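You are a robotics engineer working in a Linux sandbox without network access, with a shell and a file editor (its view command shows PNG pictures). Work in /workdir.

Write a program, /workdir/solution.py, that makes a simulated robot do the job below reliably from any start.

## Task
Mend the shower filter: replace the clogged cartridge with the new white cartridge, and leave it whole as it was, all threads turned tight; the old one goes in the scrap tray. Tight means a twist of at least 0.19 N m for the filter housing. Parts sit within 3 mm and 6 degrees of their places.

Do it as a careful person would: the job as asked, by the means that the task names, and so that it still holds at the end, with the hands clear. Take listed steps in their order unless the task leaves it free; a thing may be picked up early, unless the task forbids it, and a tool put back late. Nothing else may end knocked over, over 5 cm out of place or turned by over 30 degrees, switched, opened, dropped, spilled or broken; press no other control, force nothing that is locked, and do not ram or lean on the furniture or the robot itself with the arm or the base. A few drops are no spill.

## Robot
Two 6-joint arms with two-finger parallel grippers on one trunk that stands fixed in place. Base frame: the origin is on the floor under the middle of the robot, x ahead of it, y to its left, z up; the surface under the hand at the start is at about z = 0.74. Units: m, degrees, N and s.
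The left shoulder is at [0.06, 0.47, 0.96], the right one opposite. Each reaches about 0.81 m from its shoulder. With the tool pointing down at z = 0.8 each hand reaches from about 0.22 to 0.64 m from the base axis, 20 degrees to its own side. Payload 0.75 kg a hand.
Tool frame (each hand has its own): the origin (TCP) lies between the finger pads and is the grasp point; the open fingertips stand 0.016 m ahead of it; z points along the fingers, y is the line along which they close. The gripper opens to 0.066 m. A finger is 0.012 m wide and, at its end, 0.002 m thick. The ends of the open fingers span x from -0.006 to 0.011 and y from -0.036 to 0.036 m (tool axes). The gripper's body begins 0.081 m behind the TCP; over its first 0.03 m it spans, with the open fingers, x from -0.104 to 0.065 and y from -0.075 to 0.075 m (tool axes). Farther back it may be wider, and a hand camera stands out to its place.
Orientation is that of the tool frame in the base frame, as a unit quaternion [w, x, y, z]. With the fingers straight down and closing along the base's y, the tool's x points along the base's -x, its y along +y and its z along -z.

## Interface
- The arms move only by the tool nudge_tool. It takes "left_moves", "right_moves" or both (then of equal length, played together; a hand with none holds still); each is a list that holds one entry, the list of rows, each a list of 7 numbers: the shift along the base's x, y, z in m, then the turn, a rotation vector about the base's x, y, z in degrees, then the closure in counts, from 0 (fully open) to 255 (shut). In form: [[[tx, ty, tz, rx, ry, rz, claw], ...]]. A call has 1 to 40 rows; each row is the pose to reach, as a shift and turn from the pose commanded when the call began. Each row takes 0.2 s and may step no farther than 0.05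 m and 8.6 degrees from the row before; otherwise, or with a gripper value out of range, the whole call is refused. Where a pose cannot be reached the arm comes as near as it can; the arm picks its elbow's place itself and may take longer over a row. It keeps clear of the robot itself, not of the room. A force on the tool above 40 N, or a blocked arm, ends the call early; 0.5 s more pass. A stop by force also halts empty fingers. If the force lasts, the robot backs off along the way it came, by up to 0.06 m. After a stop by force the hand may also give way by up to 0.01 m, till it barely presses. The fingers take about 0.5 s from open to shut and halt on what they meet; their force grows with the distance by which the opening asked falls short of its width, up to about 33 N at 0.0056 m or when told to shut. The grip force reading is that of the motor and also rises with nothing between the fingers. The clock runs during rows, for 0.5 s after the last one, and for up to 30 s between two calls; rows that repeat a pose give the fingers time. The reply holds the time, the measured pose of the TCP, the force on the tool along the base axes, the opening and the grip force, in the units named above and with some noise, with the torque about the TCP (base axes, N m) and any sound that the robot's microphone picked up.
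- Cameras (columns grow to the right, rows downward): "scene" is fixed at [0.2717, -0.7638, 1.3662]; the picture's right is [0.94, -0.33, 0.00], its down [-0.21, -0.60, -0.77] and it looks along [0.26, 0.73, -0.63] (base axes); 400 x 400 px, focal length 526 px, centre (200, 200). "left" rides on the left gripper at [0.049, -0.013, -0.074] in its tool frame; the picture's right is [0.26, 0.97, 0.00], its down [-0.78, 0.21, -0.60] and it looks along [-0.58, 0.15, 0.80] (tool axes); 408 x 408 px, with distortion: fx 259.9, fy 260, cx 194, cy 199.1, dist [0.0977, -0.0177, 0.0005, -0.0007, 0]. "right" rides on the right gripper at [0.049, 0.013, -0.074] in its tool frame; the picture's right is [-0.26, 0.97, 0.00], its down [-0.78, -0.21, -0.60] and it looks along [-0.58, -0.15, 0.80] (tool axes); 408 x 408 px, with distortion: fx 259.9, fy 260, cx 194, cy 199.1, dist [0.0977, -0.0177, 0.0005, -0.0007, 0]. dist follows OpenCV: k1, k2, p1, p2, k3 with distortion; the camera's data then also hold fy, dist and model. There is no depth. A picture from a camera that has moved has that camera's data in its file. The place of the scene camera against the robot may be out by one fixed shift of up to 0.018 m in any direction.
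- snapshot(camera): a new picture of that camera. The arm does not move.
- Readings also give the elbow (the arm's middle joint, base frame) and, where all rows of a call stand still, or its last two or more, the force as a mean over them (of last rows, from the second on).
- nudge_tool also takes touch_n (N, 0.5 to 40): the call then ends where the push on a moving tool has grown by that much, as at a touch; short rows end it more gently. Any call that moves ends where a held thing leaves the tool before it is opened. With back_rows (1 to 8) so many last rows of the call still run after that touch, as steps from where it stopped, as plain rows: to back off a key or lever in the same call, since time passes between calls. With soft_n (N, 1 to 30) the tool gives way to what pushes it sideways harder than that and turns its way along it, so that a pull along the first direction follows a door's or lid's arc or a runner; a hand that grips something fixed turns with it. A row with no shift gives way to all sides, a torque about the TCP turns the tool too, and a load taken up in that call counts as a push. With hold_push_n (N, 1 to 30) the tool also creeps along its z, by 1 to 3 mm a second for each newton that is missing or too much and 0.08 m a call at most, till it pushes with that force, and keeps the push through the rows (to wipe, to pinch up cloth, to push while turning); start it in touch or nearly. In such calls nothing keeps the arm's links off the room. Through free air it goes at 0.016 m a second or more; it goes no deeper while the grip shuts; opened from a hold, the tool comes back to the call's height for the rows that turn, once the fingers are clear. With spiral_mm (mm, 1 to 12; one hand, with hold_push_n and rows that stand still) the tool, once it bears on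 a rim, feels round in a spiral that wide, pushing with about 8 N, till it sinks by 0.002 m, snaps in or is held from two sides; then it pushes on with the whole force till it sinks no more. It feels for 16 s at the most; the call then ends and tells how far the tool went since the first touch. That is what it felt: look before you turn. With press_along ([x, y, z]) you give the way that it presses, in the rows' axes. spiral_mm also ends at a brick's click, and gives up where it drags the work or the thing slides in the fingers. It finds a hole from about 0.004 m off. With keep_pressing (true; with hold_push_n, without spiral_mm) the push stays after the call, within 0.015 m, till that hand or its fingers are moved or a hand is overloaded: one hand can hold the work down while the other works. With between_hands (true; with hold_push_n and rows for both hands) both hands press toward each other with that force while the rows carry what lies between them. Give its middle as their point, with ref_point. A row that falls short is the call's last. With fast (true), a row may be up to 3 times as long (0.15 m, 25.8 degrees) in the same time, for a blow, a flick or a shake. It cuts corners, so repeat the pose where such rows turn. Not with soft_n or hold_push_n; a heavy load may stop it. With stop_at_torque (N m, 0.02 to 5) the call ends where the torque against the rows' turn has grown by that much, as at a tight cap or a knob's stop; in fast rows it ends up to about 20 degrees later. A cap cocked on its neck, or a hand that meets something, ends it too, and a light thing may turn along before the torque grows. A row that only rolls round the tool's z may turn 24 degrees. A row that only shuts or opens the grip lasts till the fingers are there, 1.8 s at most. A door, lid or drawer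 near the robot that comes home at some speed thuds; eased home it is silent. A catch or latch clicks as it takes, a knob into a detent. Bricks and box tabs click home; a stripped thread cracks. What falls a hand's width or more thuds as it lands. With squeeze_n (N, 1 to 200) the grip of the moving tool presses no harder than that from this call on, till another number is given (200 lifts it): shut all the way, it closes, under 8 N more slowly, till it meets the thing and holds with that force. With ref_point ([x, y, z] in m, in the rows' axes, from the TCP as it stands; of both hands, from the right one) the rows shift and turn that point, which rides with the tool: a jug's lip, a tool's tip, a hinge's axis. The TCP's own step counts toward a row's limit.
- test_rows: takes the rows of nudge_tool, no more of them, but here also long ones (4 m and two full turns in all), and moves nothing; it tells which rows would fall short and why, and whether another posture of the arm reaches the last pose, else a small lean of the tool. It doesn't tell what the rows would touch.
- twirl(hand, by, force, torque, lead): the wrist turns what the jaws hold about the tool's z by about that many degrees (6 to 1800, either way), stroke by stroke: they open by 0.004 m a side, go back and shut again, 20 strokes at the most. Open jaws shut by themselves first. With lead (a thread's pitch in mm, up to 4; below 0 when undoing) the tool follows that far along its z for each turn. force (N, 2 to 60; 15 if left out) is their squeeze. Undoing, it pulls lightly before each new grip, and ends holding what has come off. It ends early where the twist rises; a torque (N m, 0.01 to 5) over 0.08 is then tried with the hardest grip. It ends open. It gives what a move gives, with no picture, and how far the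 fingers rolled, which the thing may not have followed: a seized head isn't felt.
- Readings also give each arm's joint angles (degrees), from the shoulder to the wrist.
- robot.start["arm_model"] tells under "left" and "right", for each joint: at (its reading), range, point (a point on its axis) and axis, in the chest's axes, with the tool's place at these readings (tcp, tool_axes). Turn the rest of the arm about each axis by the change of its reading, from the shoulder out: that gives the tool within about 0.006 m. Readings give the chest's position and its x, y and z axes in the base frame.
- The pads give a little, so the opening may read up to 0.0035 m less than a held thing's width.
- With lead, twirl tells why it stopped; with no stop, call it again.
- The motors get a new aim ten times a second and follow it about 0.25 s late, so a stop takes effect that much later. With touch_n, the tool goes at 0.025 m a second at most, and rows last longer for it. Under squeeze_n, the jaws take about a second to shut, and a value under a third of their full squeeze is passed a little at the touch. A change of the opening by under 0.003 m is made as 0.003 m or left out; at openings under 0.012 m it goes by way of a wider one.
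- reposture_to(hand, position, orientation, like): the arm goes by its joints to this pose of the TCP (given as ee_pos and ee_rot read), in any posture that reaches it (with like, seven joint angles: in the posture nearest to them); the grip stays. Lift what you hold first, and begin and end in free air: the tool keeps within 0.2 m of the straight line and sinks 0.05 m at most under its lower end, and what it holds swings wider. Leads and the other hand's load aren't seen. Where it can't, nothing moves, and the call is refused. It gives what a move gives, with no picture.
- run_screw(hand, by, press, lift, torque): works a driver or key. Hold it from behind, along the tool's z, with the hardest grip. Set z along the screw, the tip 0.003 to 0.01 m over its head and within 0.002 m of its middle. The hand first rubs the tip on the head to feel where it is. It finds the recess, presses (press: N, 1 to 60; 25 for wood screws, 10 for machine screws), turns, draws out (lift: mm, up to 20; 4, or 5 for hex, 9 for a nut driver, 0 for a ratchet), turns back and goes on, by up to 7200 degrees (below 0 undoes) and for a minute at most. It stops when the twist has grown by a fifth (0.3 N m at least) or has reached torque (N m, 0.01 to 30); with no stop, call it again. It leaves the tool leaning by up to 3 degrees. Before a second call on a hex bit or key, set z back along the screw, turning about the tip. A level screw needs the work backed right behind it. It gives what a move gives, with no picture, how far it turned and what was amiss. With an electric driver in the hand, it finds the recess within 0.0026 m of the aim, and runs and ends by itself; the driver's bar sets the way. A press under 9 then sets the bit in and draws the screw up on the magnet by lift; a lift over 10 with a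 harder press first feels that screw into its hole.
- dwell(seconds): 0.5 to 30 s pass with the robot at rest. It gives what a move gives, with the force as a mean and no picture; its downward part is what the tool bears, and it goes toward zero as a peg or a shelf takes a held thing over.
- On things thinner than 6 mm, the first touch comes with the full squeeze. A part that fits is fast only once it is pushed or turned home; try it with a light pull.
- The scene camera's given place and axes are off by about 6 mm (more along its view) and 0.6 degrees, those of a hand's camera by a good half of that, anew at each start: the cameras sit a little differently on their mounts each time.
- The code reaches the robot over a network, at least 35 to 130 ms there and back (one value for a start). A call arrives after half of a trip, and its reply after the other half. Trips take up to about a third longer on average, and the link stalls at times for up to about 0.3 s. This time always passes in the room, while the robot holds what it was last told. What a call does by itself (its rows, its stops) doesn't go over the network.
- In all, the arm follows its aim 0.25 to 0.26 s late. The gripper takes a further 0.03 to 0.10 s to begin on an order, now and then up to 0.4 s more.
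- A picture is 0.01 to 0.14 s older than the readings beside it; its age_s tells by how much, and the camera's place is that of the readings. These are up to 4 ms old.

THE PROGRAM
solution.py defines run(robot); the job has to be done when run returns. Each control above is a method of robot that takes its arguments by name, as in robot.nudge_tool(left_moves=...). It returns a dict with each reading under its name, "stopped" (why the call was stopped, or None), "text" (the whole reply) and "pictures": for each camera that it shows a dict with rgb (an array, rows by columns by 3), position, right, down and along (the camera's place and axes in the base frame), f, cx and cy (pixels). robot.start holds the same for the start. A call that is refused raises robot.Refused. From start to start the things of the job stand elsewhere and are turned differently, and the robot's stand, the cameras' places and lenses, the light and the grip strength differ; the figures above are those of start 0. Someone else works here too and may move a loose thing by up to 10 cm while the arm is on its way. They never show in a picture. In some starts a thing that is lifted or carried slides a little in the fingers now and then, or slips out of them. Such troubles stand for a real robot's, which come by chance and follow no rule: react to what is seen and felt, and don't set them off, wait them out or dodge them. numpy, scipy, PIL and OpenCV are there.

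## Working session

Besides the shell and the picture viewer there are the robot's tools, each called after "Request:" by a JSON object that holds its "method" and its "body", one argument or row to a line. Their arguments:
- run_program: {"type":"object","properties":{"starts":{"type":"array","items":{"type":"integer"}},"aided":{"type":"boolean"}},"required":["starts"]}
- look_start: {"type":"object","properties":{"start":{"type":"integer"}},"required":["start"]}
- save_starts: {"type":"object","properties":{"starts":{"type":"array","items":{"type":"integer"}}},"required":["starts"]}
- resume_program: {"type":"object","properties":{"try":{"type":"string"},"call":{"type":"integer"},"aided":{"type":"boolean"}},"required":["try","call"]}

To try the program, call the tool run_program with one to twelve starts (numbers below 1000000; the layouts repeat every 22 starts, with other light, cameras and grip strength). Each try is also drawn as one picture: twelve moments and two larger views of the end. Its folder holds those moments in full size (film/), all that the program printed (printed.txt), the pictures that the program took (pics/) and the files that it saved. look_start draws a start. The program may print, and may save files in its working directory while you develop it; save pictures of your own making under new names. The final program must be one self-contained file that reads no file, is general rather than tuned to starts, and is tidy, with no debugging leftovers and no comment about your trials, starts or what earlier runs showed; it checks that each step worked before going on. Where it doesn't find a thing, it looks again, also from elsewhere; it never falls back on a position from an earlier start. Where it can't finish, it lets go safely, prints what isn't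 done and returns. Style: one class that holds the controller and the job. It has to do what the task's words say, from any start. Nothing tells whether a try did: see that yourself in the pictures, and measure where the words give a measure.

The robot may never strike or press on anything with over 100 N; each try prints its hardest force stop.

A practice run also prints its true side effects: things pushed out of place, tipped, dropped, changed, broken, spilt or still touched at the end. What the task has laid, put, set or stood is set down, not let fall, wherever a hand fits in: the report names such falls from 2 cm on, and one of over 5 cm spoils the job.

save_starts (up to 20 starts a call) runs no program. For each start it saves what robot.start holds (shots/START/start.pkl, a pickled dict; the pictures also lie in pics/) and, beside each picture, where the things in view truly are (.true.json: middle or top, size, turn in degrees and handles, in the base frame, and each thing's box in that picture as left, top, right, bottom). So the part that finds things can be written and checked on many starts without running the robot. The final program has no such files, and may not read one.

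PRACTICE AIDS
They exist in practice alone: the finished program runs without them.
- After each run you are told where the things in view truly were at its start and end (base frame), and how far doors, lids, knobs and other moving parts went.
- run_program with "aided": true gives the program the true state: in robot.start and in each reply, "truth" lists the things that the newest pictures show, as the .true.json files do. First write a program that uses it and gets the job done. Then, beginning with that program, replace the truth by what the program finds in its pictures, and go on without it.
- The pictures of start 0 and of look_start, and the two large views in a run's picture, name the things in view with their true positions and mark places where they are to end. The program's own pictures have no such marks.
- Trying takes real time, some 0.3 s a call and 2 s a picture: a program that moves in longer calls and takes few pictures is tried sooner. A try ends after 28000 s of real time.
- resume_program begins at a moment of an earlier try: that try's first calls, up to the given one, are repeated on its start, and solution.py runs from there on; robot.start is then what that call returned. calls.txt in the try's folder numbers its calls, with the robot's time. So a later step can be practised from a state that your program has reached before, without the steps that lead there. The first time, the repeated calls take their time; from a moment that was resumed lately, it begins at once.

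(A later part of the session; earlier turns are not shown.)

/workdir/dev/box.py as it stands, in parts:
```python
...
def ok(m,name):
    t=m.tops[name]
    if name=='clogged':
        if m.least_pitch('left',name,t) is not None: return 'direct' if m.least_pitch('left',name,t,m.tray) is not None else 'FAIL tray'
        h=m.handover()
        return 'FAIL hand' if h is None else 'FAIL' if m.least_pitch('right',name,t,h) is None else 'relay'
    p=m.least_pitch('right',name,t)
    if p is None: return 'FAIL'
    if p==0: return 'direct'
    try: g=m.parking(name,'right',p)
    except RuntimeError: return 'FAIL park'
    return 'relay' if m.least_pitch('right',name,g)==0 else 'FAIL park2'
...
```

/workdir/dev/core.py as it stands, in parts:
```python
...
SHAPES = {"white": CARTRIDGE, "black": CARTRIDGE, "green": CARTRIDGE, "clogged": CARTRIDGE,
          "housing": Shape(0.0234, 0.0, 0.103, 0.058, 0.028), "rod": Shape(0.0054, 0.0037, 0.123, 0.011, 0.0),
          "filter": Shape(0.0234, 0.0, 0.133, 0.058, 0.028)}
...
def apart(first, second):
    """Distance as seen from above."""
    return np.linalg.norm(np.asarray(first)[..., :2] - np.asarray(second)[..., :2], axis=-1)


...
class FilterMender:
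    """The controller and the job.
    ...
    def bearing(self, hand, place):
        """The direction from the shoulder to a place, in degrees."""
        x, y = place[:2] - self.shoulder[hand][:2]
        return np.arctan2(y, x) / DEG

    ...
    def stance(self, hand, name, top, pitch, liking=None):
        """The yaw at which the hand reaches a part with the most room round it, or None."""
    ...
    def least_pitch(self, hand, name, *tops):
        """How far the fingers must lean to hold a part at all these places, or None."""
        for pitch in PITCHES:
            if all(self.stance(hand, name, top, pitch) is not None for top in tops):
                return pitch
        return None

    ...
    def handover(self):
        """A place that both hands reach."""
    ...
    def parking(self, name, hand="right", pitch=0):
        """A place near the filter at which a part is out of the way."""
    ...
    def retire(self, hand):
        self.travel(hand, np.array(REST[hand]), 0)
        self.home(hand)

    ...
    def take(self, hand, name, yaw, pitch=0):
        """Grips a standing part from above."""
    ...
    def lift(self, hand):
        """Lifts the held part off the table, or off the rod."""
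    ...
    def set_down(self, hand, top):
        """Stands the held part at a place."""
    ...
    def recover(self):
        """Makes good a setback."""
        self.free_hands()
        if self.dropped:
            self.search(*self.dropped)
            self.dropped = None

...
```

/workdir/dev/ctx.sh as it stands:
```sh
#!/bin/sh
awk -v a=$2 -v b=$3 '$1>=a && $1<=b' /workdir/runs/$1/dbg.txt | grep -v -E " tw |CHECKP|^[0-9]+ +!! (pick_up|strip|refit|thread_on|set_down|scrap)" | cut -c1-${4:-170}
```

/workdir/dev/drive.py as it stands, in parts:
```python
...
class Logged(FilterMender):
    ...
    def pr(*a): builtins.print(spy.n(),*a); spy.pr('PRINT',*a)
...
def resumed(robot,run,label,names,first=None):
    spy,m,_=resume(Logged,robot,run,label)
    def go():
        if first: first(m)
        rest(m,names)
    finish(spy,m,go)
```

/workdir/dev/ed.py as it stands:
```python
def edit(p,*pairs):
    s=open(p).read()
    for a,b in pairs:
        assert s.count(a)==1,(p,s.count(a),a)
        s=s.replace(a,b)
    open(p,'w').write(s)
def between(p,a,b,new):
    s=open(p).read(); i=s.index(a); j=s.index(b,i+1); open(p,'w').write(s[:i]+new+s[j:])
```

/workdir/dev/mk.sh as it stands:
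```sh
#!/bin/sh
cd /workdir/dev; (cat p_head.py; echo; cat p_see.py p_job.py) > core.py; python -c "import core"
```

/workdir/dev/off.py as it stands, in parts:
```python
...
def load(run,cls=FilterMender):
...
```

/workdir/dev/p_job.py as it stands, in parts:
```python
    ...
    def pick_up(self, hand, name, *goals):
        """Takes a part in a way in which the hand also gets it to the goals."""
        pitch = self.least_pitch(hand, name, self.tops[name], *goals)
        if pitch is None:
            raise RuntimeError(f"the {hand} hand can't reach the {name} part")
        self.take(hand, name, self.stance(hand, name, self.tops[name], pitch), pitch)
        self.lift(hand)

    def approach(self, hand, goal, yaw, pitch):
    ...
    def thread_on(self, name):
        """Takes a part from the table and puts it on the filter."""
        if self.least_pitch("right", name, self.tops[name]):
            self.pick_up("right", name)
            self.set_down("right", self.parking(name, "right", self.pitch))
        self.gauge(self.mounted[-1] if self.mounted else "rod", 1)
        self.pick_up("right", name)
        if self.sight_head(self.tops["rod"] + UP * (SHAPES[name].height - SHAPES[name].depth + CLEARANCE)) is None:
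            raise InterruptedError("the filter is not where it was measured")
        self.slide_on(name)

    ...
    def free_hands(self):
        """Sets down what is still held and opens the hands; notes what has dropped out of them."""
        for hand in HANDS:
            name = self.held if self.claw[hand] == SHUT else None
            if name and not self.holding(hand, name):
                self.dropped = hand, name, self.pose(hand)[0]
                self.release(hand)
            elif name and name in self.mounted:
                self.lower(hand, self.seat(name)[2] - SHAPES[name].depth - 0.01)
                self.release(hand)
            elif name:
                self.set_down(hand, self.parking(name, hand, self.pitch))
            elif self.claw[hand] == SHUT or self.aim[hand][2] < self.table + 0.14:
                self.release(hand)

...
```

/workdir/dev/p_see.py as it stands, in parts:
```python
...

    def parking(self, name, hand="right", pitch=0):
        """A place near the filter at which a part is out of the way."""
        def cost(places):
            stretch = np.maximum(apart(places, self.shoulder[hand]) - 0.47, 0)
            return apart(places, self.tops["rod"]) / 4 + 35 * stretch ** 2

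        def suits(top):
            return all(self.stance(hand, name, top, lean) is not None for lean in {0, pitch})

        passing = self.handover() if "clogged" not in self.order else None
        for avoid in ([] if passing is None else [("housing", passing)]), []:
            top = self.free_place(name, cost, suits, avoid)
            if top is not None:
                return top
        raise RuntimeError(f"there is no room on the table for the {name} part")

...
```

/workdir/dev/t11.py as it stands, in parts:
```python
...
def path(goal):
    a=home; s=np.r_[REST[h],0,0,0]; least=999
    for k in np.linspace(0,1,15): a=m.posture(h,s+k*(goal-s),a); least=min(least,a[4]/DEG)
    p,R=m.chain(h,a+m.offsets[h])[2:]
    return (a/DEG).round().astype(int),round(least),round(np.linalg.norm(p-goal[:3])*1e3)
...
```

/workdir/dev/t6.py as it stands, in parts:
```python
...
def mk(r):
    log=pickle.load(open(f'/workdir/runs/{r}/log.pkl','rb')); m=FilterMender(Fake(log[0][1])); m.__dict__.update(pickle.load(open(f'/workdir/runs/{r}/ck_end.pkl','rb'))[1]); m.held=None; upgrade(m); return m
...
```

View /workdir/dev/v.png

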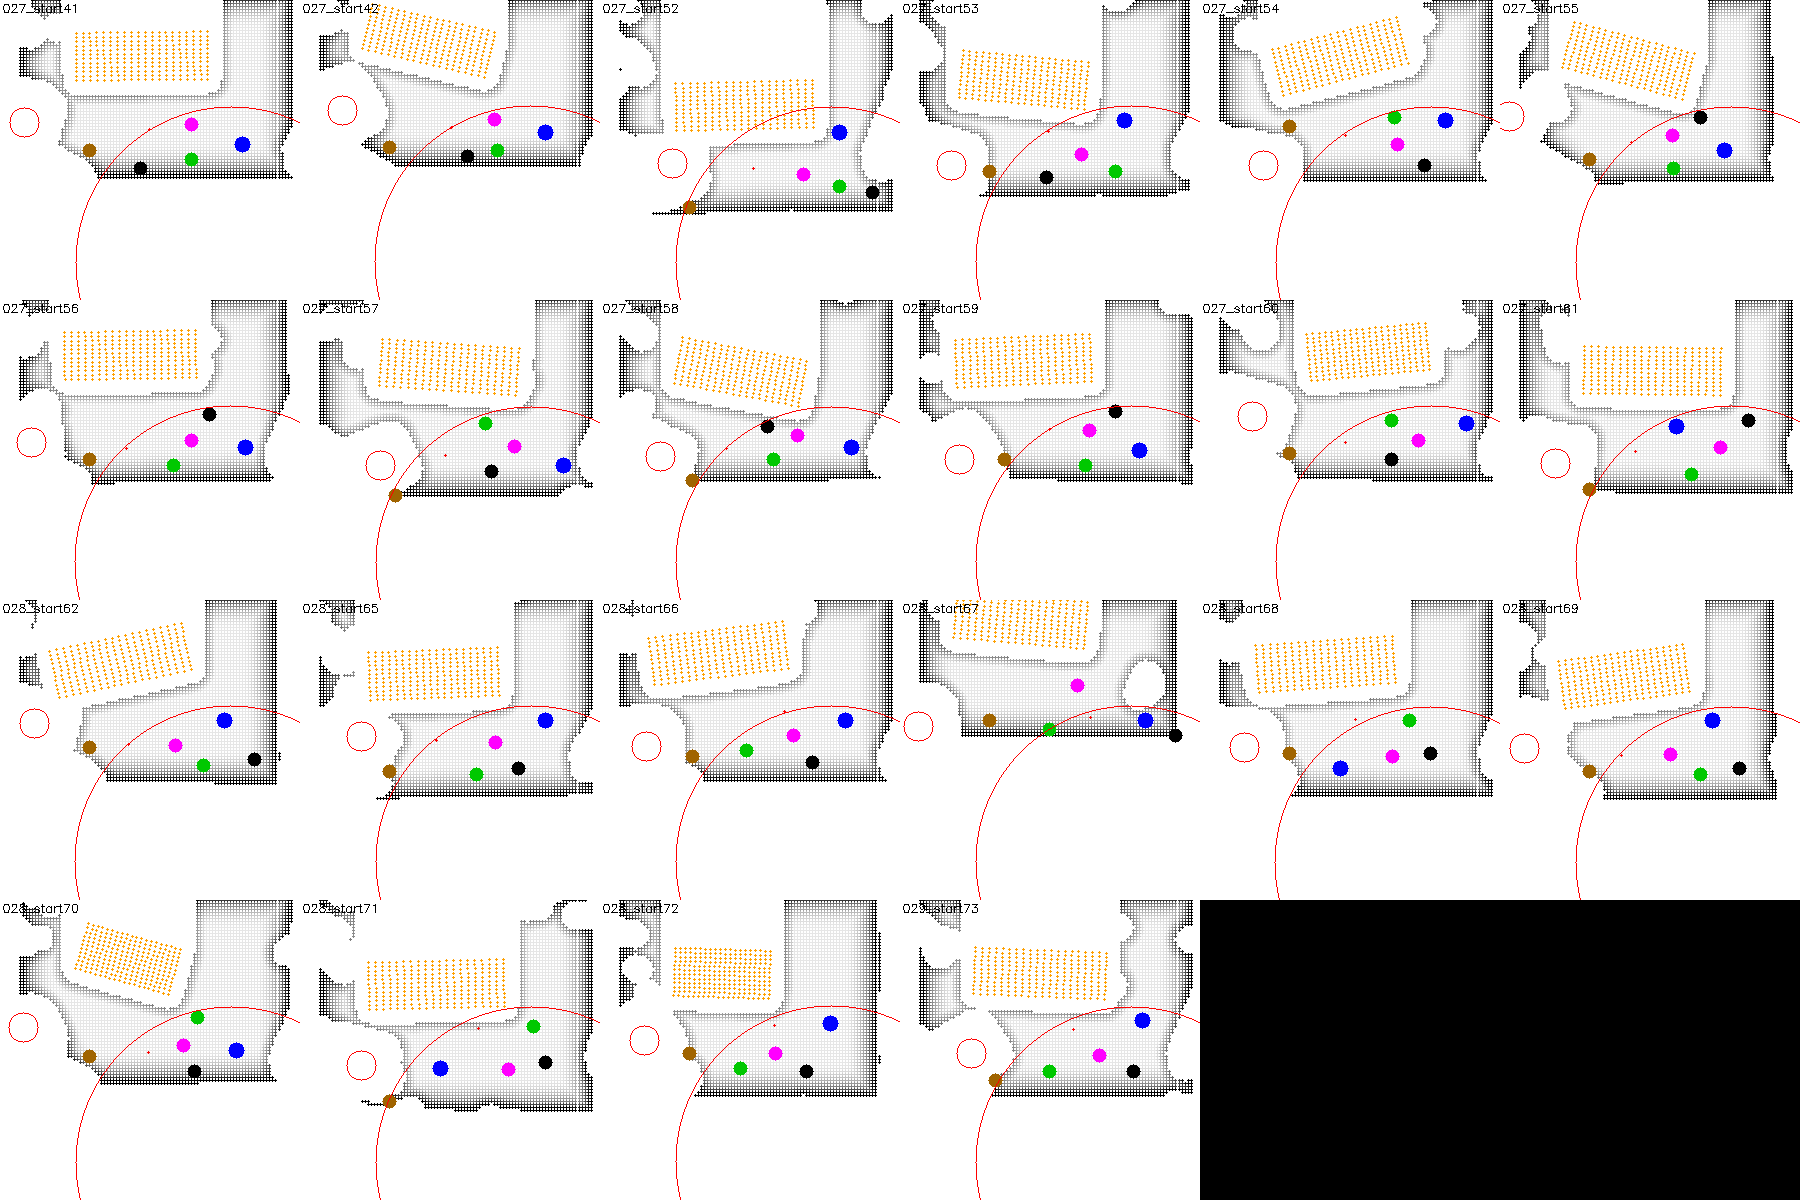

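```bash
cd /workdir/dev && python - <<'EOF'
from box import *
m=mk('029_start76'); m.__dict__.update(pickle.load(open('/workdir/runs/029_start76/ck_390.pkl','rb'))[1])
print(m.tops, ok(m,'clogged'), m.least_pitch('right','clogged',m.tops['clogged']), m.handover())
EOF
cat > /workdir/solution.py <<'EOF'
import sys; sys.path.insert(0,'/workdir/dev')
from drive import *
import drive
def trial(m):
    m.retire('left')
    for name,pitch,roll in (('black',-32,0),('black',-25,100),('green',32,-80),('white',-18,-60),('black',40,120),('black',-10,140),('housing',-18,60)):
        top=m.tops[name]; b=m.bearing('right',top)
        orig=m.stance
        def only(hand,n,t,p,liking=None): return FilterMender.stance(m,hand,n,t,p,m.bearing(hand,t)+roll if liking is None else liking)
        yaw=only('right',name,top,pitch)
        m.robot.pr('TRIAL',name,pitch,roll,None if yaw is None else yaw-b)
        if yaw is None: continue
        try:
            m.take('right',name,yaw,pitch); m.lift('right'); m.set_down('right',m.parking(name,'right',pitch))
        except InterruptedError as e:
            print('setback',name,pitch,e); m.recover()
def run(robot):
    resumed(robot,'029_start76','390',['scrap'],trial)
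EOF
```

```text
{'housing': array([ 0.3983, -0.082 ,  0.8442]), 'white': array([ 0.4508, -0.3598,  0.7647]), 'rod': array([ 0.4875, -0.1814,  0.8638]), 'green': array([ 0.5547, -0.2986,  0.7668]), 'black': array([ 0.3892, -0.2692,  0.7662]), 'clogged': array([ 0.4954, -0.06  ,  0.7677])} FAIL None [0.52   0.     0.7641]
```

Request:
{"method": "resume_program", "body": {
  "try": "029_start76",
  "call": 390,
  "aided": true
}}

```text
start 76: the program ran to its end; ended at 874 s after 272 calls; force stops 0; side effects: none; picture: runs/030_start76/film.png
truly, at the start (base frame, m): filter head middle [0.542, -0.157, 0.801], turned -150.0 degrees; white cartridge middle [0.454, -0.357, 0.752], turned -78.0 degrees; black cartridge middle [0.542, -0.157, 0.819], turned -150.0 degrees; green cartridge middle [0.542, -0.157, 0.844], turned -150.0 degrees; filter housing middle [0.542, -0.157, 0.821], turned -150.0 degrees; clogged cartridge middle [0.542, -0.157, 0.794], turned -150.0 degrees; scrap top [0.374, 0.09, 0.744], turned -97.0 degrees; scrap tray middle [0.374, 0.09, 0.751], turned -97.0 degrees
truly, at the end (base frame, m): filter head middle [0.492, -0.178, 0.801], turned -149.0 degrees; white cartridge middle [0.441, -0.347, 0.752], turned -76.0 degrees; black cartridge middle [0.535, -0.429, 0.752], turned -99.0 degrees; green cartridge middle [0.417, -0.478, 0.752], turned 65.0 degrees; filter housing middle [0.353, -0.098, 0.791], turned 15.0 degrees; clogged cartridge middle [0.378, 0.083, 0.756], turned 176.0 degrees; scrap top [0.374, 0.09, 0.744], turned -97.0 degrees; scrap tray middle [0.374, 0.09, 0.751], turned -97.0 degrees
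662 done
calls 662 t 874.5
```

```bash
cd /workdir/dev && ./ctx.sh 030_start76 390 700 150 | grep -E 'TRIAL|spot|take|= True|>>|= None.*(cartridge|housing)' | grep -v '^[0-9]*  = None' | cut -c1-150 | head -90
```

```text
392 TRIAL black -32 0 130.0
392 take right black 161.385 -32
395    spot black 1 [ 388.2 -268.7  769.2] [1.05 0.96] err [-4.8 -0.7  4.2]
399    spot black 1 [ 389.4 -269.3  766.8] [1.23 1.  ] err [-3.6 -1.3  1.8]
407   = None tcp [ 389.2 -269.9  764.3] err [ 0.1 -0.  -0. ] F [1.1, 0.2, 0.3] w 0.0462 33.0 black cartridge [ 393 -268  753] y79 t0
419    = True tcp [ 531.5 -459.6  763.4] err [1.5 0.4 6.3] F [-11.2, 0.2, 13.1] w 0.0462 32.8 black cartridge [ 535 -456  753] y-102 t0
425     spot black 1 [ 532.2 -459.1  765.7] [1.26 1.  ] err [-3.8 -3.1  0.7]
425 TRIAL black -25 100 -80.0
425 take right black -78.669 -25
428    spot black 1 [ 531.6 -459.1  766.5] [1.2 1. ] err [-4.4 -3.1  1.5]
432    spot black 1 [ 531.4 -458.5  766. ] [1.24 1.  ] err [-4.6 -2.5  1. ]
441   = None tcp [ 531.9 -458.8  763.1] err [0.1 0.  0.1] F [-4.3, 0.5, -1.0] w 0.0462 33.4 black cartridge [ 536 -456  753] y-102 t0
451    = True tcp [ 532.6 -460.5  762.5] err [ 2.6 -0.5  5.4] F [-8.0, 0.3, 13.0] w 0.0462 32.9 black cartridge [ 537 -458  753] y-102 t0
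457     spot black 1 [ 533.  -460.4  766.6] [1.23 1.  ] err [-4.  -2.4  1.6]
457 TRIAL green 32 -80 100.0
457 take right green 119.118 32
461    spot green 1 [ 556.6 -301.6  766.1] [1.05 0.79] err [-1.4 -3.6  1.1]
465    spot green 1 [ 556.3 -301.2  765.3] [1.07 0.83] err [-1.7 -3.2  0.3]
472   = None tcp [ 556.  -300.6  763.5] err [-0.1  0.   0. ] F [1.3, 0.5, 0.0] w 0.0476 32.5 green cartridge [ 559 -297  753] y76 t0
483    = True tcp [ 412.7 -481.1  763.7] err [ 2.7 -1.1  1.7] F [-5.7, -0.1, 8.6] w 0.0476 33.4 green cartridge [ 417 -478  753] y65 t1
489     spot green 1 [ 413.9 -480.8  766. ] [1.03 0.78] err [-3.1 -2.8  1. ]
489 TRIAL white -18 -60 -60.0
489 take right white -44.239 -18
492    spot white 1 [ 450.7 -359.6  766.1] [1.19 1.  ] err [-3.3 -2.6  1.1]
496    spot white 1 [ 450.  -359.3  765.9] [1.11 0.89] err [-4.  -2.3  0.9]
507   = None tcp [ 450.5 -360.2  763.7] err [ 0.1 -0.1  0.1] F [-0.8, 0.5, 0.3] w 0.0462 33.4 white cartridge [ 454 -358  753] y-78 t0
516    = True tcp [ 437.  -349.3  763.4] err [-3.   0.7  1.3] F [-3.0, -2.0, 9.7] w 0.0462 33.3 white cartridge [ 440 -347  753] y-76 t1
522     spot white 1 [ 436.7 -349.   767.7] [1.05 0.9 ] err [-4.3 -2.   2.7]
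522 TRIAL black 40 120 120.0
522 take right black 121.169 40
525    spot black 1 [ 535.4 -462.6  765.6] [1.1  0.81] err [-1.6 -4.6  0.6]
529    spot black 1 [ 533.9 -459.6  764.2] [1.   0.82] err [-3.1 -1.6 -0.8]
536   = None tcp [ 534.7 -459.3  763.1] err [ 0.1 -0.   0.1] F [-7.4, 0.3, 0.4] w 0.0473 33.0 black cartridge [ 539 -457  753] y-102 t0
547    = True tcp [ 532.2 -429.3  762.8] err [2.2 0.7 5.7] F [-10.3, 0.3, 11.9] w 0.0473 33.0 black cartridge [ 536 -427  753] y-99 t0
553     spot black 1 [ 534.2 -430.5  765.2] [1.09 0.81] err [-2.8 -3.5  0.2]
553 TRIAL black -10 140 -40.0
553 take right black -35.231 -10
556    spot black 1 [ 532.  -429.   768.2] [1.21 1.  ] err [-5.  -2.   3.2]
560    spot black 1 [ 532.  -429.5  766. ] [1.07 0.83] err [-5.  -2.5  1. ]
569   = None tcp [ 531.4 -429.2  763.5] err [-0. -0.  0.] F [6.6, -0.6, 2.8] w 0.0462 32.8 black cartridge [ 536 -428  753] y-99 t0
578    = True tcp [ 530.  -430.9  763.2] err [-0.  -0.9  1.1] F [2.9, -0.2, 11.6] w 0.0462 32.6 black cartridge [ 535 -429  753] y-99 t0
584     spot black 1 [ 530.6 -431.7  765.5] [1.   0.79] err [-4.4 -2.7  0.5]
584 TRIAL housing -18 60 60.00000000000001
584 take right housing 108.918 -18
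589    spot housing 1 [398.5 -82.1 845.7] [0.92 0.68] err [-2.5 -1.1  3.7]
593    spot housing 1 [399.5 -82.4 844.2] [0.98 0.78] err [-1.5 -1.4  2.2]
604   = None tcp [400.2 -81.8 817. ] err [ 0.1 -0.   0.1] F [2.7, 2.8, -0.3] w 0.0575 33.0 filter housing [403 -80 792] y12 t0
613    = True tcp [ 350.2 -100.   816.7] err [0.2 0.  2.6] F [0.4, 1.3, 12.8] w 0.0575 32.6 filter housing [353 -99 791] y15 t0
619     spot housing 1 [351.  -99.2 843.6] [0.88 0.67] err [-2.  -1.2  1.6]
622   take left clogged -50.593 40
626      spot clogged 1 [493.1 -58.2 767.5] [1.   0.71] err [4.1 0.8 2.5]
630      spot clogged 1 [493.7 -59.1 767.7] [1.   0.69] err [ 4.7 -0.1  2.7]
638     = None tcp [493.5 -60.3 765.9] err [0.1 0.  0.1] F [-2.3, 3.5, 0.3] w 0.0466 32.8 clogged cartridge [488 -60 753] y-147 t0
638    = None tcp [493.5 -60.3 765.9] err [0.1 0.  0.1] F [-2.3, 3.5, 0.3] w 0.0466 32.8 clogged cartridge [488 -60 753] y-147 t0
640    = None tcp [494.4 -59.5 796.6] err [1.  0.8 0.8] F [1.8, -2.3, -1.8] w 0.0466 32.8 clogged cartridge [489 -60 784] y-146 t0
652     = True tcp [383.6  84.2 769.8] err [ 2.5 -3.7  5.2] F [-4.7, 3.4, 9.4] w 0.0466 32.7 clogged cartridge [377  84 756] y175 t0
658      spot clogged 1 [384.2  82.4 770.9] [0.95 0.79] err [ 6.2 -0.6  1.9]
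```

```bash
cd /workdir/dev && cat > e17.py <<'EOF'
from ed import *
edit('p_see.py',
('''    def parking(self, name, hand="right", pitch=0):
        """A place near the filter at which a part is out of the way."""''',
'''    def parking(self, name, hand="right", pitches=(0,)):
        """A place at which a part is out of the way and the hand gets at it with each of the pitches."""'''),
('''self.stance(hand, name, top, lean) is not None for lean in {0, pitch})''','''self.stance(hand, name, top, pitch) is not None for pitch in pitches)'''))
edit('p_job.py',
('''            raise RuntimeError(f"the {hand} hand can't reach the {name} part")
        self.take(hand, name, self.stance(hand, name, self.tops[name], pitch), pitch)
        self.lift(hand)
''','''            self.make_room(name)
            raise InterruptedError(f"the {name} part was boxed in")
        self.take(hand, name, self.stance(hand, name, self.tops[name], pitch), pitch)
        self.lift(hand)

    def repark(self, name):
        """Moves a part to where the upright right hand gets at it."""
        self.pick_up("right", name)
        self.set_down("right", self.parking(name, pitches=(self.pitch, 0)))

    def make_room(self, name):
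        """Moves the nearest loose neighbour away from a part."""
        gaps = {other: apart(top, self.tops[name]) - SHAPES[other].height / 2 for other, top in self.tops.items()
                if other not in (name, "rod", *self.mounted) and self.least_pitch("right", other, top) is not None}
        if min(gaps.values(), default=1.0) > 0.08:
            raise RuntimeError(f"the {name} part is out of reach")
        self.retire("left")
        self.repark(min(gaps, key=gaps.get))
'''),
('''            self.pick_up("right", name)
            self.set_down("right", self.parking(name, "right", self.pitch))
''','''            self.repark(name)
'''),
('self.parking(name, hand, self.pitch))','self.parking(name, hand, [self.pitch]))'))
edit('box.py',("m.parking(name,'right',p)","m.parking(name,'right',(p,0))"))
EOF
python e17.py && ./mk.sh && cat > /workdir/solution.py <<'EOF'
import sys; sys.path.insert(0,'/workdir/dev')
from drive import *
def run(robot):
    resumed(robot,'029_start76','390',['scrap'])
EOF
```

```text
(no output)
```

Request:
{"method": "resume_program", "body": {
  "try": "029_start76",
  "call": 390,
  "aided": true
}}

```text
start 76: the program ran to its end; ended at 632 s after 79 calls; force stops 0; side effects: none; picture: runs/031_start76/film.png
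truly, at the start (base frame, m): filter head middle [0.542, -0.157, 0.801], turned -150.0 degrees; white cartridge middle [0.454, -0.357, 0.752], turned -78.0 degrees; black cartridge middle [0.542, -0.157, 0.819], turned -150.0 degrees; green cartridge middle [0.542, -0.157, 0.844], turned -150.0 degrees; filter housing middle [0.542, -0.157, 0.821], turned -150.0 degrees; clogged cartridge middle [0.542, -0.157, 0.794], turned -150.0 degrees; scrap top [0.374, 0.09, 0.744], turned -97.0 degrees; scrap tray middle [0.374, 0.09, 0.751], turned -97.0 degrees
truly, at the end (base frame, m): filter head middle [0.492, -0.178, 0.801], turned -149.0 degrees; white cartridge middle [0.454, -0.357, 0.752], turned -78.0 degrees; black cartridge middle [0.393, -0.268, 0.752], turned 79.0 degrees; green cartridge middle [0.558, -0.298, 0.752], turned 76.0 degrees; filter housing middle [0.533, -0.517, 0.791], turned -173.0 degrees; clogged cartridge middle [0.378, 0.084, 0.756], turned 175.0 degrees; scrap top [0.374, 0.09, 0.744], turned -97.0 degrees; scrap tray middle [0.374, 0.09, 0.751], turned -97.0 degrees
429 Setback: the clogged part was boxed in
469 done
calls 469 t 631.6
```

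```bash
cd /workdir/dev && cat > /workdir/solution.py <<'EOF'
import sys; sys.path.insert(0,'/workdir/dev')
from drive import run
EOF
```

```text
(no output)
```

Request:
{"method": "run_program", "body": {
  "starts": [83,84,85,86,87,88,89,90,91,92,93,94],
  "aided": true
}}

```text
start 83: the program ran to its end; ended at 1049 s after 785 calls; force stops 0; side effects: none; picture: runs/032_start83/film.png
truly, at the start (base frame, m): filter head middle [0.42, -0.141, 0.801], turned -119.0 degrees; white cartridge middle [0.435, -0.428, 0.752], turned -73.0 degrees; black cartridge middle [0.42, -0.141, 0.819], turned -119.0 degrees; green cartridge middle [0.42, -0.141, 0.844], turned -119.0 degrees; filter housing middle [0.42, -0.141, 0.821], turned -119.0 degrees; clogged cartridge middle [0.42, -0.141, 0.794], turned -119.0 degrees; scrap top [0.391, 0.115, 0.744], turned -99.0 degrees; scrap tray middle [0.391, 0.115, 0.751], turned -99.0 degrees; leaflet middle [0.709, -0.204, 0.873], turned -90.0 degrees
truly, at the end (base frame, m): filter head middle [0.414, -0.148, 0.801], turned -121.0 degrees; clogged cartridge middle [0.392, 0.112, 0.756], turned -101.0 degrees; scrap top [0.391, 0.115, 0.744], turned -99.0 degrees; scrap tray middle [0.391, 0.115, 0.751], turned -99.0 degrees
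785 The filter is mended.
calls 785 t 1049.2

start 84: the program ran to its end; ended at 1090 s after 793 calls; force stops 0; side effects: none; picture: runs/032_start84/film.png
truly, at the start (base frame, m): filter head middle [0.455, -0.123, 0.801], turned -133.0 degrees; white cartridge middle [0.454, -0.281, 0.752], turned -114.0 degrees; black cartridge middle [0.455, -0.124, 0.819], turned -133.0 degrees; green cartridge middle [0.455, -0.124, 0.844], turned -133.0 degrees; filter housing middle [0.455, -0.123, 0.821], turned -133.0 degrees; clogged cartridge middle [0.455, -0.124, 0.794], turned -133.0 degrees; scrap top [0.513, 0.172, 0.744], turned -104.0 degrees; scrap tray middle [0.513, 0.172, 0.751], turned -104.0 degrees
truly, at the end (base frame, m): filter head middle [0.451, -0.126, 0.801], turned -133.0 degrees; white cartridge middle [0.451, -0.127, 0.794], turned 174.0 degrees; black cartridge middle [0.451, -0.127, 0.819], turned 22.0 degrees; green cartridge middle [0.451, -0.127, 0.844], turned -29.0 degrees; filter housing middle [0.451, -0.126, 0.821], turned 165.0 degrees; clogged cartridge middle [0.519, 0.166, 0.756], turned -63.0 degrees; scrap top [0.513, 0.172, 0.744], turned -104.0 degrees; scrap tray middle [0.513, 0.172, 0.751], turned -104.0 degrees
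793 The filter is mended.
calls 793 t 1090.1

start 85: the program ran to its end; ended at 1105 s after 862 calls; force stops 0; side effects: none; picture: runs/032_start85/film.png
truly, at the start (base frame, m): filter head middle [0.554, -0.175, 0.801], turned -89.0 degrees; white cartridge middle [0.505, -0.337, 0.752], turned -96.0 degrees; black cartridge middle [0.554, -0.175, 0.819], turned -89.0 degrees; green cartridge middle [0.554, -0.175, 0.844], turned -89.0 degrees; filter housing middle [0.554, -0.175, 0.821], turned -89.0 degrees; clogged cartridge middle [0.554, -0.175, 0.794], turned -89.0 degrees; scrap top [0.535, 0.216, 0.744], turned -102.0 degrees; scrap tray middle [0.535, 0.216, 0.751], turned -102.0 degrees; leaflet middle [0.751, -0.177, 0.873], turned -89.0 degrees
truly, at the end (base frame, m): filter head middle [0.553, -0.176, 0.801], turned -89.0 degrees; white cartridge middle [0.553, -0.176, 0.794], turned -65.0 degrees; black cartridge middle [0.554, -0.176, 0.819], turned -175.0 degrees; green cartridge middle [0.554, -0.176, 0.844], turned -115.0 degrees; filter housing middle [0.553, -0.176, 0.821], turned -37.0 degrees; clogged cartridge middle [0.54, 0.213, 0.756], turned -59.0 degrees; scrap top [0.535, 0.216, 0.744], turned -102.0 degrees; scrap tray middle [0.535, 0.216, 0.751], turned -102.0 degrees
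862 The filter is mended.
calls 862 t 1104.6

start 86: the program ran to its end; ended at 1073 s after 800 calls; force stops 0; side effects: none; picture: runs/032_start86/film.png
truly, at the start (base frame, m): filter head middle [0.509, -0.202, 0.801], turned -112.0 degrees; white cartridge middle [0.534, -0.346, 0.752], turned -103.0 degrees; black cartridge middle [0.509, -0.202, 0.819], turned -112.0 degrees; green cartridge middle [0.509, -0.202, 0.844], turned -112.0 degrees; filter housing middle [0.509, -0.202, 0.821], turned -112.0 degrees; clogged cartridge middle [0.509, -0.202, 0.794], turned -112.0 degrees; scrap top [0.562, 0.151, 0.744], turned -67.0 degrees; scrap tray middle [0.562, 0.151, 0.751], turned -67.0 degrees
truly, at the end (base frame, m): filter head middle [0.501, -0.205, 0.801], turned -108.0 degrees; white cartridge middle [0.501, -0.205, 0.794], turned -83.0 degrees; black cartridge middle [0.5, -0.205, 0.819], turned 169.0 degrees; filter housing middle [0.501, -0.205, 0.821], turned -82.0 degrees; clogged cartridge middle [0.564, 0.15, 0.756], turned -89.0 degrees; scrap top [0.562, 0.151, 0.744], turned -67.0 degrees; scrap tray middle [0.562, 0.151, 0.751], turned -67.0 degrees
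800 The filter is mended.
calls 800 t 1072.6

start 87: the program ran to its end; ended at 1137 s after 888 calls; force stops 0; side effects: none; picture: runs/032_start87/film.png
truly, at the start (base frame, m): filter head middle [0.521, -0.131, 0.801], turned -117.0 degrees; white cartridge middle [0.458, -0.361, 0.752], turned -76.0 degrees; black cartridge middle [0.521, -0.131, 0.819], turned -117.0 degrees; green cartridge middle [0.521, -0.131, 0.844], turned -117.0 degrees; filter housing middle [0.521, -0.131, 0.821], turned -117.0 degrees; clogged cartridge middle [0.521, -0.131, 0.794], turned -117.0 degrees; scrap top [0.478, 0.089, 0.744], turned -125.0 degrees; scrap tray middle [0.478, 0.089, 0.751], turned -125.0 degrees; leaflet middle [0.707, -0.142, 0.873], turned -89.0 degrees
truly, at the end (base frame, m): filter head middle [0.522, -0.13, 0.801], turned -115.0 degrees; white cartridge middle [0.523, -0.13, 0.794], turned -118.0 degrees; black cartridge middle [0.522, -0.131, 0.819], turned 32.0 degrees; green cartridge middle [0.522, -0.131, 0.844], turned -159.0 degrees; filter housing middle [0.522, -0.13, 0.821], turned -147.0 degrees; clogged cartridge middle [0.48, 0.087, 0.756], turned -99.0 degrees; scrap top [0.478, 0.088, 0.744], turned -125.0 degrees; scrap tray middle [0.478, 0.088, 0.751], turned -125.0 degrees
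286 Setback: stopped in row 11 (right hand): the held thing left the tool; the commanded pose is now the measured one
888 The filter is mended.
calls 888 t 1137.4

start 88: the program ran to its end; ended at 1332 s after 992 calls; force stops 0; side effects: none; picture: runs/032_start88/film.png
truly, at the start (base frame, m): filter head middle [0.569, -0.313, 0.801], turned -81.0 degrees; white cartridge middle [0.483, -0.344, 0.752], turned -78.0 degrees; black cartridge middle [0.569, -0.313, 0.819], turned -81.0 degrees; green cartridge middle [0.569, -0.313, 0.844], turned -81.0 degrees; filter housing middle [0.569, -0.313, 0.821], turned -81.0 degrees; clogged cartridge middle [0.569, -0.313, 0.794], turned -81.0 degrees; scrap top [0.455, 0.149, 0.744], turned -86.0 degrees; scrap tray middle [0.455, 0.149, 0.751], turned -86.0 degrees
truly, at the end (base frame, m): filter head middle [0.558, -0.319, 0.801], turned -83.0 degrees; white cartridge middle [0.558, -0.318, 0.794], turned 81.0 degrees; black cartridge middle [0.558, -0.318, 0.819], turned -94.0 degrees; green cartridge middle [0.558, -0.32, 0.844], turned -120.0 degrees; filter housing middle [0.558, -0.319, 0.821], turned 175.0 degrees; clogged cartridge middle [0.455, 0.147, 0.756], turned -70.0 degrees; scrap top [0.455, 0.149, 0.744], turned -86.0 degrees; scrap tray middle [0.455, 0.149, 0.751], turned -86.0 degrees
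410 Setback: the white part was not where it had been
642 Setback: stopped in row 7 (right hand): the held thing left the tool; the commanded pose is now the measured one
992 The filter is mended.
calls 992 t 1332.2

start 89: the program ran to its end; ended at 1220 s after 914 calls; force stops 0; side effects: none; picture: runs/032_start89/film.png
truly, at the start (base frame, m): filter head middle [0.542, -0.334, 0.801], turned -88.0 degrees; white cartridge middle [0.65, -0.29, 0.752], turned -78.0 degrees; black cartridge middle [0.542, -0.334, 0.819], turned -88.0 degrees; green cartridge middle [0.542, -0.334, 0.844], turned -88.0 degrees; filter housing middle [0.542, -0.334, 0.821], turned -88.0 degrees; clogged cartridge middle [0.542, -0.334, 0.794], turned -88.0 degrees; scrap top [0.523, 0.235, 0.744], turned -88.0 degrees; scrap tray middle [0.523, 0.235, 0.751], turned -88.0 degrees
truly, at the end (base frame, m): filter head middle [0.536, -0.335, 0.801], turned -90.0 degrees; white cartridge middle [0.536, -0.335, 0.794], turned 8.0 degrees; black cartridge middle [0.536, -0.336, 0.819], turned 169.0 degrees; green cartridge middle [0.536, -0.336, 0.844], turned -107.0 degrees; filter housing middle [0.536, -0.335, 0.821], turned -16.0 degrees; clogged cartridge middle [0.527, 0.232, 0.756], turned -74.0 degrees; scrap top [0.523, 0.235, 0.744], turned -88.0 degrees; scrap tray middle [0.523, 0.235, 0.751], turned -88.0 degrees
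581 Setback: stopped in row 8 (right hand): the held thing left the tool; the commanded pose is now the measured one
914 The filter is mended.
calls 914 t 1220.3

start 90: the program ran to its end; ended at 1055 s after 802 calls; force stops 0; side effects: none; picture: runs/032_start90/film.png
truly, at the start (base frame, m): filter head middle [0.537, -0.212, 0.801], turned -81.0 degrees; white cartridge middle [0.41, -0.336, 0.752], turned -105.0 degrees; black cartridge middle [0.537, -0.212, 0.819], turned -81.0 degrees; green cartridge middle [0.537, -0.212, 0.844], turned -81.0 degrees; filter housing middle [0.537, -0.212, 0.821], turned -81.0 degrees; clogged cartridge middle [0.537, -0.212, 0.794], turned -81.0 degrees; scrap top [0.439, 0.152, 0.744], turned -92.0 degrees; scrap tray middle [0.439, 0.152, 0.751], turned -92.0 degrees
truly, at the end (base frame, m): filter head middle [0.533, -0.213, 0.801], turned -81.0 degrees; white cartridge middle [0.533, -0.213, 0.794], turned -116.0 degrees; black cartridge middle [0.534, -0.212, 0.819], turned 111.0 degrees; green cartridge middle [0.534, -0.213, 0.844], turned -78.0 degrees; filter housing middle [0.533, -0.213, 0.821], turned -66.0 degrees; clogged cartridge middle [0.441, 0.154, 0.756], turned -62.0 degrees; scrap top [0.439, 0.152, 0.744], turned -92.0 degrees; scrap tray middle [0.439, 0.152, 0.751], turned -92.0 degrees
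802 The filter is mended.
calls 802 t 1054.7

start 91: the program ran to its end; ended at 1273 s after 905 calls; force stops 0; side effects: none; picture: runs/032_start91/film.png
truly, at the start (base frame, m): filter head middle [0.479, -0.065, 0.801], turned -144.0 degrees; white cartridge middle [0.429, -0.27, 0.752], turned -90.0 degrees; black cartridge middle [0.479, -0.065, 0.819], turned -144.0 degrees; green cartridge middle [0.479, -0.065, 0.844], turned -144.0 degrees; filter housing middle [0.479, -0.065, 0.821], turned -144.0 degrees; clogged cartridge middle [0.479, -0.065, 0.794], turned -144.0 degrees; scrap top [0.442, 0.216, 0.744], turned -109.0 degrees; scrap tray middle [0.442, 0.216, 0.751], turned -109.0 degrees
truly, at the end (base frame, m): filter head middle [0.478, -0.066, 0.801], turned -148.0 degrees; white cartridge middle [0.479, -0.066, 0.794], turned 3.0 degrees; black cartridge middle [0.479, -0.066, 0.819], turned 164.0 degrees; green cartridge middle [0.478, -0.065, 0.844], turned 142.0 degrees; filter housing middle [0.478, -0.066, 0.821], turned -67.0 degrees; clogged cartridge middle [0.443, 0.217, 0.756], turned -101.0 degrees; scrap top [0.443, 0.216, 0.744], turned -109.0 degrees; scrap tray middle [0.443, 0.216, 0.751], turned -109.0 degrees
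905 The filter is mended.
calls 905 t 1273.1

start 92: the program ran to its end; ended at 1035 s after 798 calls; force stops 0; side effects: none; picture: runs/032_start92/film.png
truly, at the start (base frame, m): filter head middle [0.436, -0.196, 0.801], turned -95.0 degrees; white cartridge middle [0.454, -0.315, 0.752], turned -102.0 degrees; black cartridge middle [0.436, -0.196, 0.819], turned -95.0 degrees; green cartridge middle [0.436, -0.196, 0.844], turned -95.0 degrees; filter housing middle [0.436, -0.196, 0.821], turned -95.0 degrees; clogged cartridge middle [0.436, -0.196, 0.794], turned -95.0 degrees; scrap top [0.484, 0.211, 0.744], turned -70.0 degrees; scrap tray middle [0.484, 0.211, 0.751], turned -70.0 degrees
truly, at the end (base frame, m): filter head middle [0.434, -0.197, 0.801], turned -96.0 degrees; white cartridge middle [0.435, -0.197, 0.794], turned -31.0 degrees; black cartridge middle [0.435, -0.197, 0.819], turned 93.0 degrees; green cartridge middle [0.435, -0.197, 0.844], turned -95.0 degrees; filter housing middle [0.434, -0.197, 0.821], turned -76.0 degrees; clogged cartridge middle [0.49, 0.212, 0.756], turned -76.0 degrees; scrap top [0.484, 0.211, 0.744], turned -70.0 degrees; scrap tray middle [0.484, 0.211, 0.751], turned -70.0 degrees
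798 The filter is mended.
calls 798 t 1034.5

start 93: the program ran to its end; ended at 1350 s after 1001 calls; force stops 0; side effects: none; picture: runs/032_start93/film.png
truly, at the start (base frame, m): filter head middle [0.505, -0.288, 0.801], turned -87.0 degrees; white cartridge middle [0.369, -0.389, 0.752], turned -106.0 degrees; black cartridge middle [0.505, -0.288, 0.819], turned -87.0 degrees; green cartridge middle [0.505, -0.288, 0.844], turned -87.0 degrees; filter housing middle [0.505, -0.288, 0.821], turned -87.0 degrees; clogged cartridge middle [0.505, -0.288, 0.794], turned -87.0 degrees; scrap top [0.379, 0.098, 0.744], turned -99.0 degrees; scrap tray middle [0.379, 0.098, 0.751], turned -99.0 degrees; leaflet middle [0.671, -0.147, 0.873], turned -88.0 degrees
truly, at the end (base frame, m): filter head middle [0.505, -0.287, 0.801], turned -91.0 degrees; white cartridge middle [0.505, -0.286, 0.794], turned -126.0 degrees; black cartridge middle [0.506, -0.286, 0.819], turned 103.0 degrees; green cartridge middle [0.506, -0.286, 0.844], turned -106.0 degrees; filter housing middle [0.505, -0.287, 0.821], turned -77.0 degrees; clogged cartridge middle [0.379, 0.097, 0.756], turned -68.0 degrees; scrap top [0.379, 0.098, 0.744], turned -99.0 degrees; scrap tray middle [0.379, 0.098, 0.751], turned -99.0 degrees
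truly, parts that move: dehumidifier key slides from 0 (shut) to 3 (open) mm: -0 at the start, -0 to -0 on the way, -0 at the end
533 Setback: stopped in row 8 (right hand): the held thing left the tool; the commanded pose is now the measured one
1001 The filter is mended.
calls 1001 t 1350.3

start 94: the program ran to its end; ended at 1061 s after 789 calls; force stops 0; side effects: none; picture: runs/032_start94/film.png
truly, at the start (base frame, m): filter head middle [0.521, -0.274, 0.801], turned -68.0 degrees; white cartridge middle [0.426, -0.28, 0.752], turned -98.0 degrees; black cartridge middle [0.52, -0.274, 0.819], turned -68.0 degrees; green cartridge middle [0.52, -0.274, 0.844], turned -68.0 degrees; filter housing middle [0.521, -0.274, 0.821], turned -68.0 degrees; clogged cartridge middle [0.52, -0.274, 0.794], turned -68.0 degrees; scrap top [0.463, 0.157, 0.744], turned -56.0 degrees; scrap tray middle [0.463, 0.157, 0.751], turned -56.0 degrees; leaflet middle [0.709, -0.029, 0.873], turned -91.0 degrees
truly, at the end (base frame, m): filter head middle [0.52, -0.273, 0.801], turned -66.0 degrees; white cartridge middle [0.52, -0.274, 0.794], turned 106.0 degrees; black cartridge middle [0.52, -0.274, 0.819], turned -70.0 degrees; green cartridge middle [0.521, -0.273, 0.844], turned -91.0 degrees; filter housing middle [0.52, -0.273, 0.821], turned 58.0 degrees; clogged cartridge middle [0.458, 0.161, 0.756], turned -55.0 degrees; scrap top [0.463, 0.157, 0.744], turned -56.0 degrees; scrap tray middle [0.463, 0.157, 0.751], turned -56.0 degrees
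789 The filter is mended.
calls 789 t 1060.8
```

```bash
cd /workdir/dev; cat mk.sh; wc -l p_head.py p_see.py p_job.py core.py; cat drive.py; cat ../solution.py
```

```text
#!/bin/sh
cd /workdir/dev; (cat p_head.py; echo; cat p_see.py p_job.py) > core.py; python -c "import core"
   563 p_head.py
   288 p_see.py
   559 p_job.py
  1411 core.py
  2821 total
import sys; sys.path.insert(0,'/workdir/dev')
import core, traceback, builtins
from core import *
from harness import *
NAMES={'housing':'filter housing','rod':'filter head','white':'white cartridge','black':'black cartridge','green':'green cartridge','clogged':'clogged cartridge'}
def fmt(x):
    if isinstance(x,np.ndarray) and x.size<=3: return str((x*1000).round(1))
    if isinstance(x,(float,np.floating)): return f'{x:.3f}'
    if isinstance(x,list) and x and isinstance(x[0],dict): return f'<{len(x)}v>'
    if isinstance(x,tuple): return '('+' '.join(fmt(y) for y in x)+')'
    return str(x)[:40]
class Logged(FilterMender):
    depth=0
    def look(s,h):
        v=FilterMender.look(s,h); w={k:x for k,x in v.items() if k!='soft'}
        w.update(truth=dict(s.robot.truth),tag=sys._getframe(1).f_code.co_name+' '+str(s.held or ''),pose=s.pose(h),cal=(s.mount[h].copy(),s.offsets[h].copy()),call=s.robot.n(),width=s.reading[h+'_grip_width'],held=s.held,tops={k:x.copy() for k,x in s.tops.items()},mounted=list(s.mounted))
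        s.robot.notes.append(w); return v
    def spot(s,name,views,near,half):
        r=FilterMender.spot(s,name,views,near,half); t=s.robot.truth.get(NAMES[name])
        e='' if r is None or t is None else 'err '+fmt(r-np.r_[t['centre'][:2],t['foot_top_z'][1]])
        s.robot.pr(' '*s.depth+'  spot',name,len(views),fmt(r),np.round(s.score,2),e); return r
    def spot_marks(s,name,views,near,half,*a):
        r=FilterMender.spot_marks(s,name,views,near,half,*a); s.robot.pr(' '*s.depth+'  marks',name,len(views),fmt(r),round(s.score[0],2),fmt(near),s.robot.ts(NAMES.get(name,'head'))); return r
    def twisting(s,h):
        r=FilterMender.twisting(s,h); s.robot.pr(' '*s.depth+f"  tw {r:.2f} Tz {s.reading[h+'_ft_torque'][2]} yaw {s.aim[h][3]:.0f} Fz {s.reading[h+'_contact_force'][2]} push {s.push:.0f}",fmt(s.pose(h)[0]-s.aim[h][:3]),s.robot.ts('head','housing')); return r
def traced(n,state=False,ck=False):
    def f(s,*a,**k):
        if ck: s.robot.ck(s,f'{s.robot.n()}')
        c=s.robot.n(); s.robot.pr(' '*s.depth+n,*map(fmt,a)); s.depth+=1
        try: r=getattr(FilterMender,n)(s,*a,**k)
        except BaseException as e:
            s.robot.pr(' '*s.depth+'!!',n,type(e).__name__,e); raise
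        finally: s.depth-=1
        if state:
            h=a[0] if a and isinstance(a[0],str) and a[0] in HANDS else 'right'; nm=s.held or (a[1] if len(a)>1 and isinstance(a[1],str) else None)
            p,R=s.pose(h); s.robot.pr(' '*s.depth+' =',fmt(r),'tcp',fmt(p),'err',fmt(p-s.aim[h][:3]),'F',s.reading[h+'_contact_force'],'w',s.reading[h+'_grip_width'],s.reading[h+'_gripper_force'],s.robot.ts(NAMES[nm]) if nm else '')
        return r
    setattr(Logged,n,f)
for n in 'search gauge sight_head release set_down pick_up shift_filter recover uncover draw_near calibrate touch_down check_tray find_tray slide_on stand_up lay_better pick_up_lying'.split():
    if hasattr(FilterMender,n): traced(n)
for n in 'close_on take lift lower screw offset_in_hand'.split(): traced(n,True)
for n in 'survey open_filter strip scrap refit thread_on tighten put_back'.split(): traced(n,False,True)
def finish(spy,m,go):
    def pr(*a): builtins.print(spy.n(),*a); spy.pr('PRINT',*a)
    core.print=pr
    try: go()
    except Exception: builtins.print(traceback.format_exc()[-900:]); spy.pr(traceback.format_exc())
    finally:
        for n,r in spy.log[1:]: r.pop('pictures',None)
        spy.ck(m,'end'); spy.save(); builtins.print('calls',spy.n(),'t',m.reading['t'])
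def run(robot):
    spy=Spy(robot); m=Logged(spy); finish(spy,m,m.mend)
def rest(m,names):
    try:
        for n in names: m.persist(getattr(m,n))
        core.print('done')
    except m.fatal as t:
        m.give_up(); core.print('Stopped',t)
def resumed(robot,run,label,names,first=None):
    spy,m,_=resume(Logged,robot,run,label)
    def go():
        if first: first(m)
        rest(m,names)
    finish(spy,m,go)
import sys; sys.path.insert(0,'/workdir/dev')
from drive import run
```

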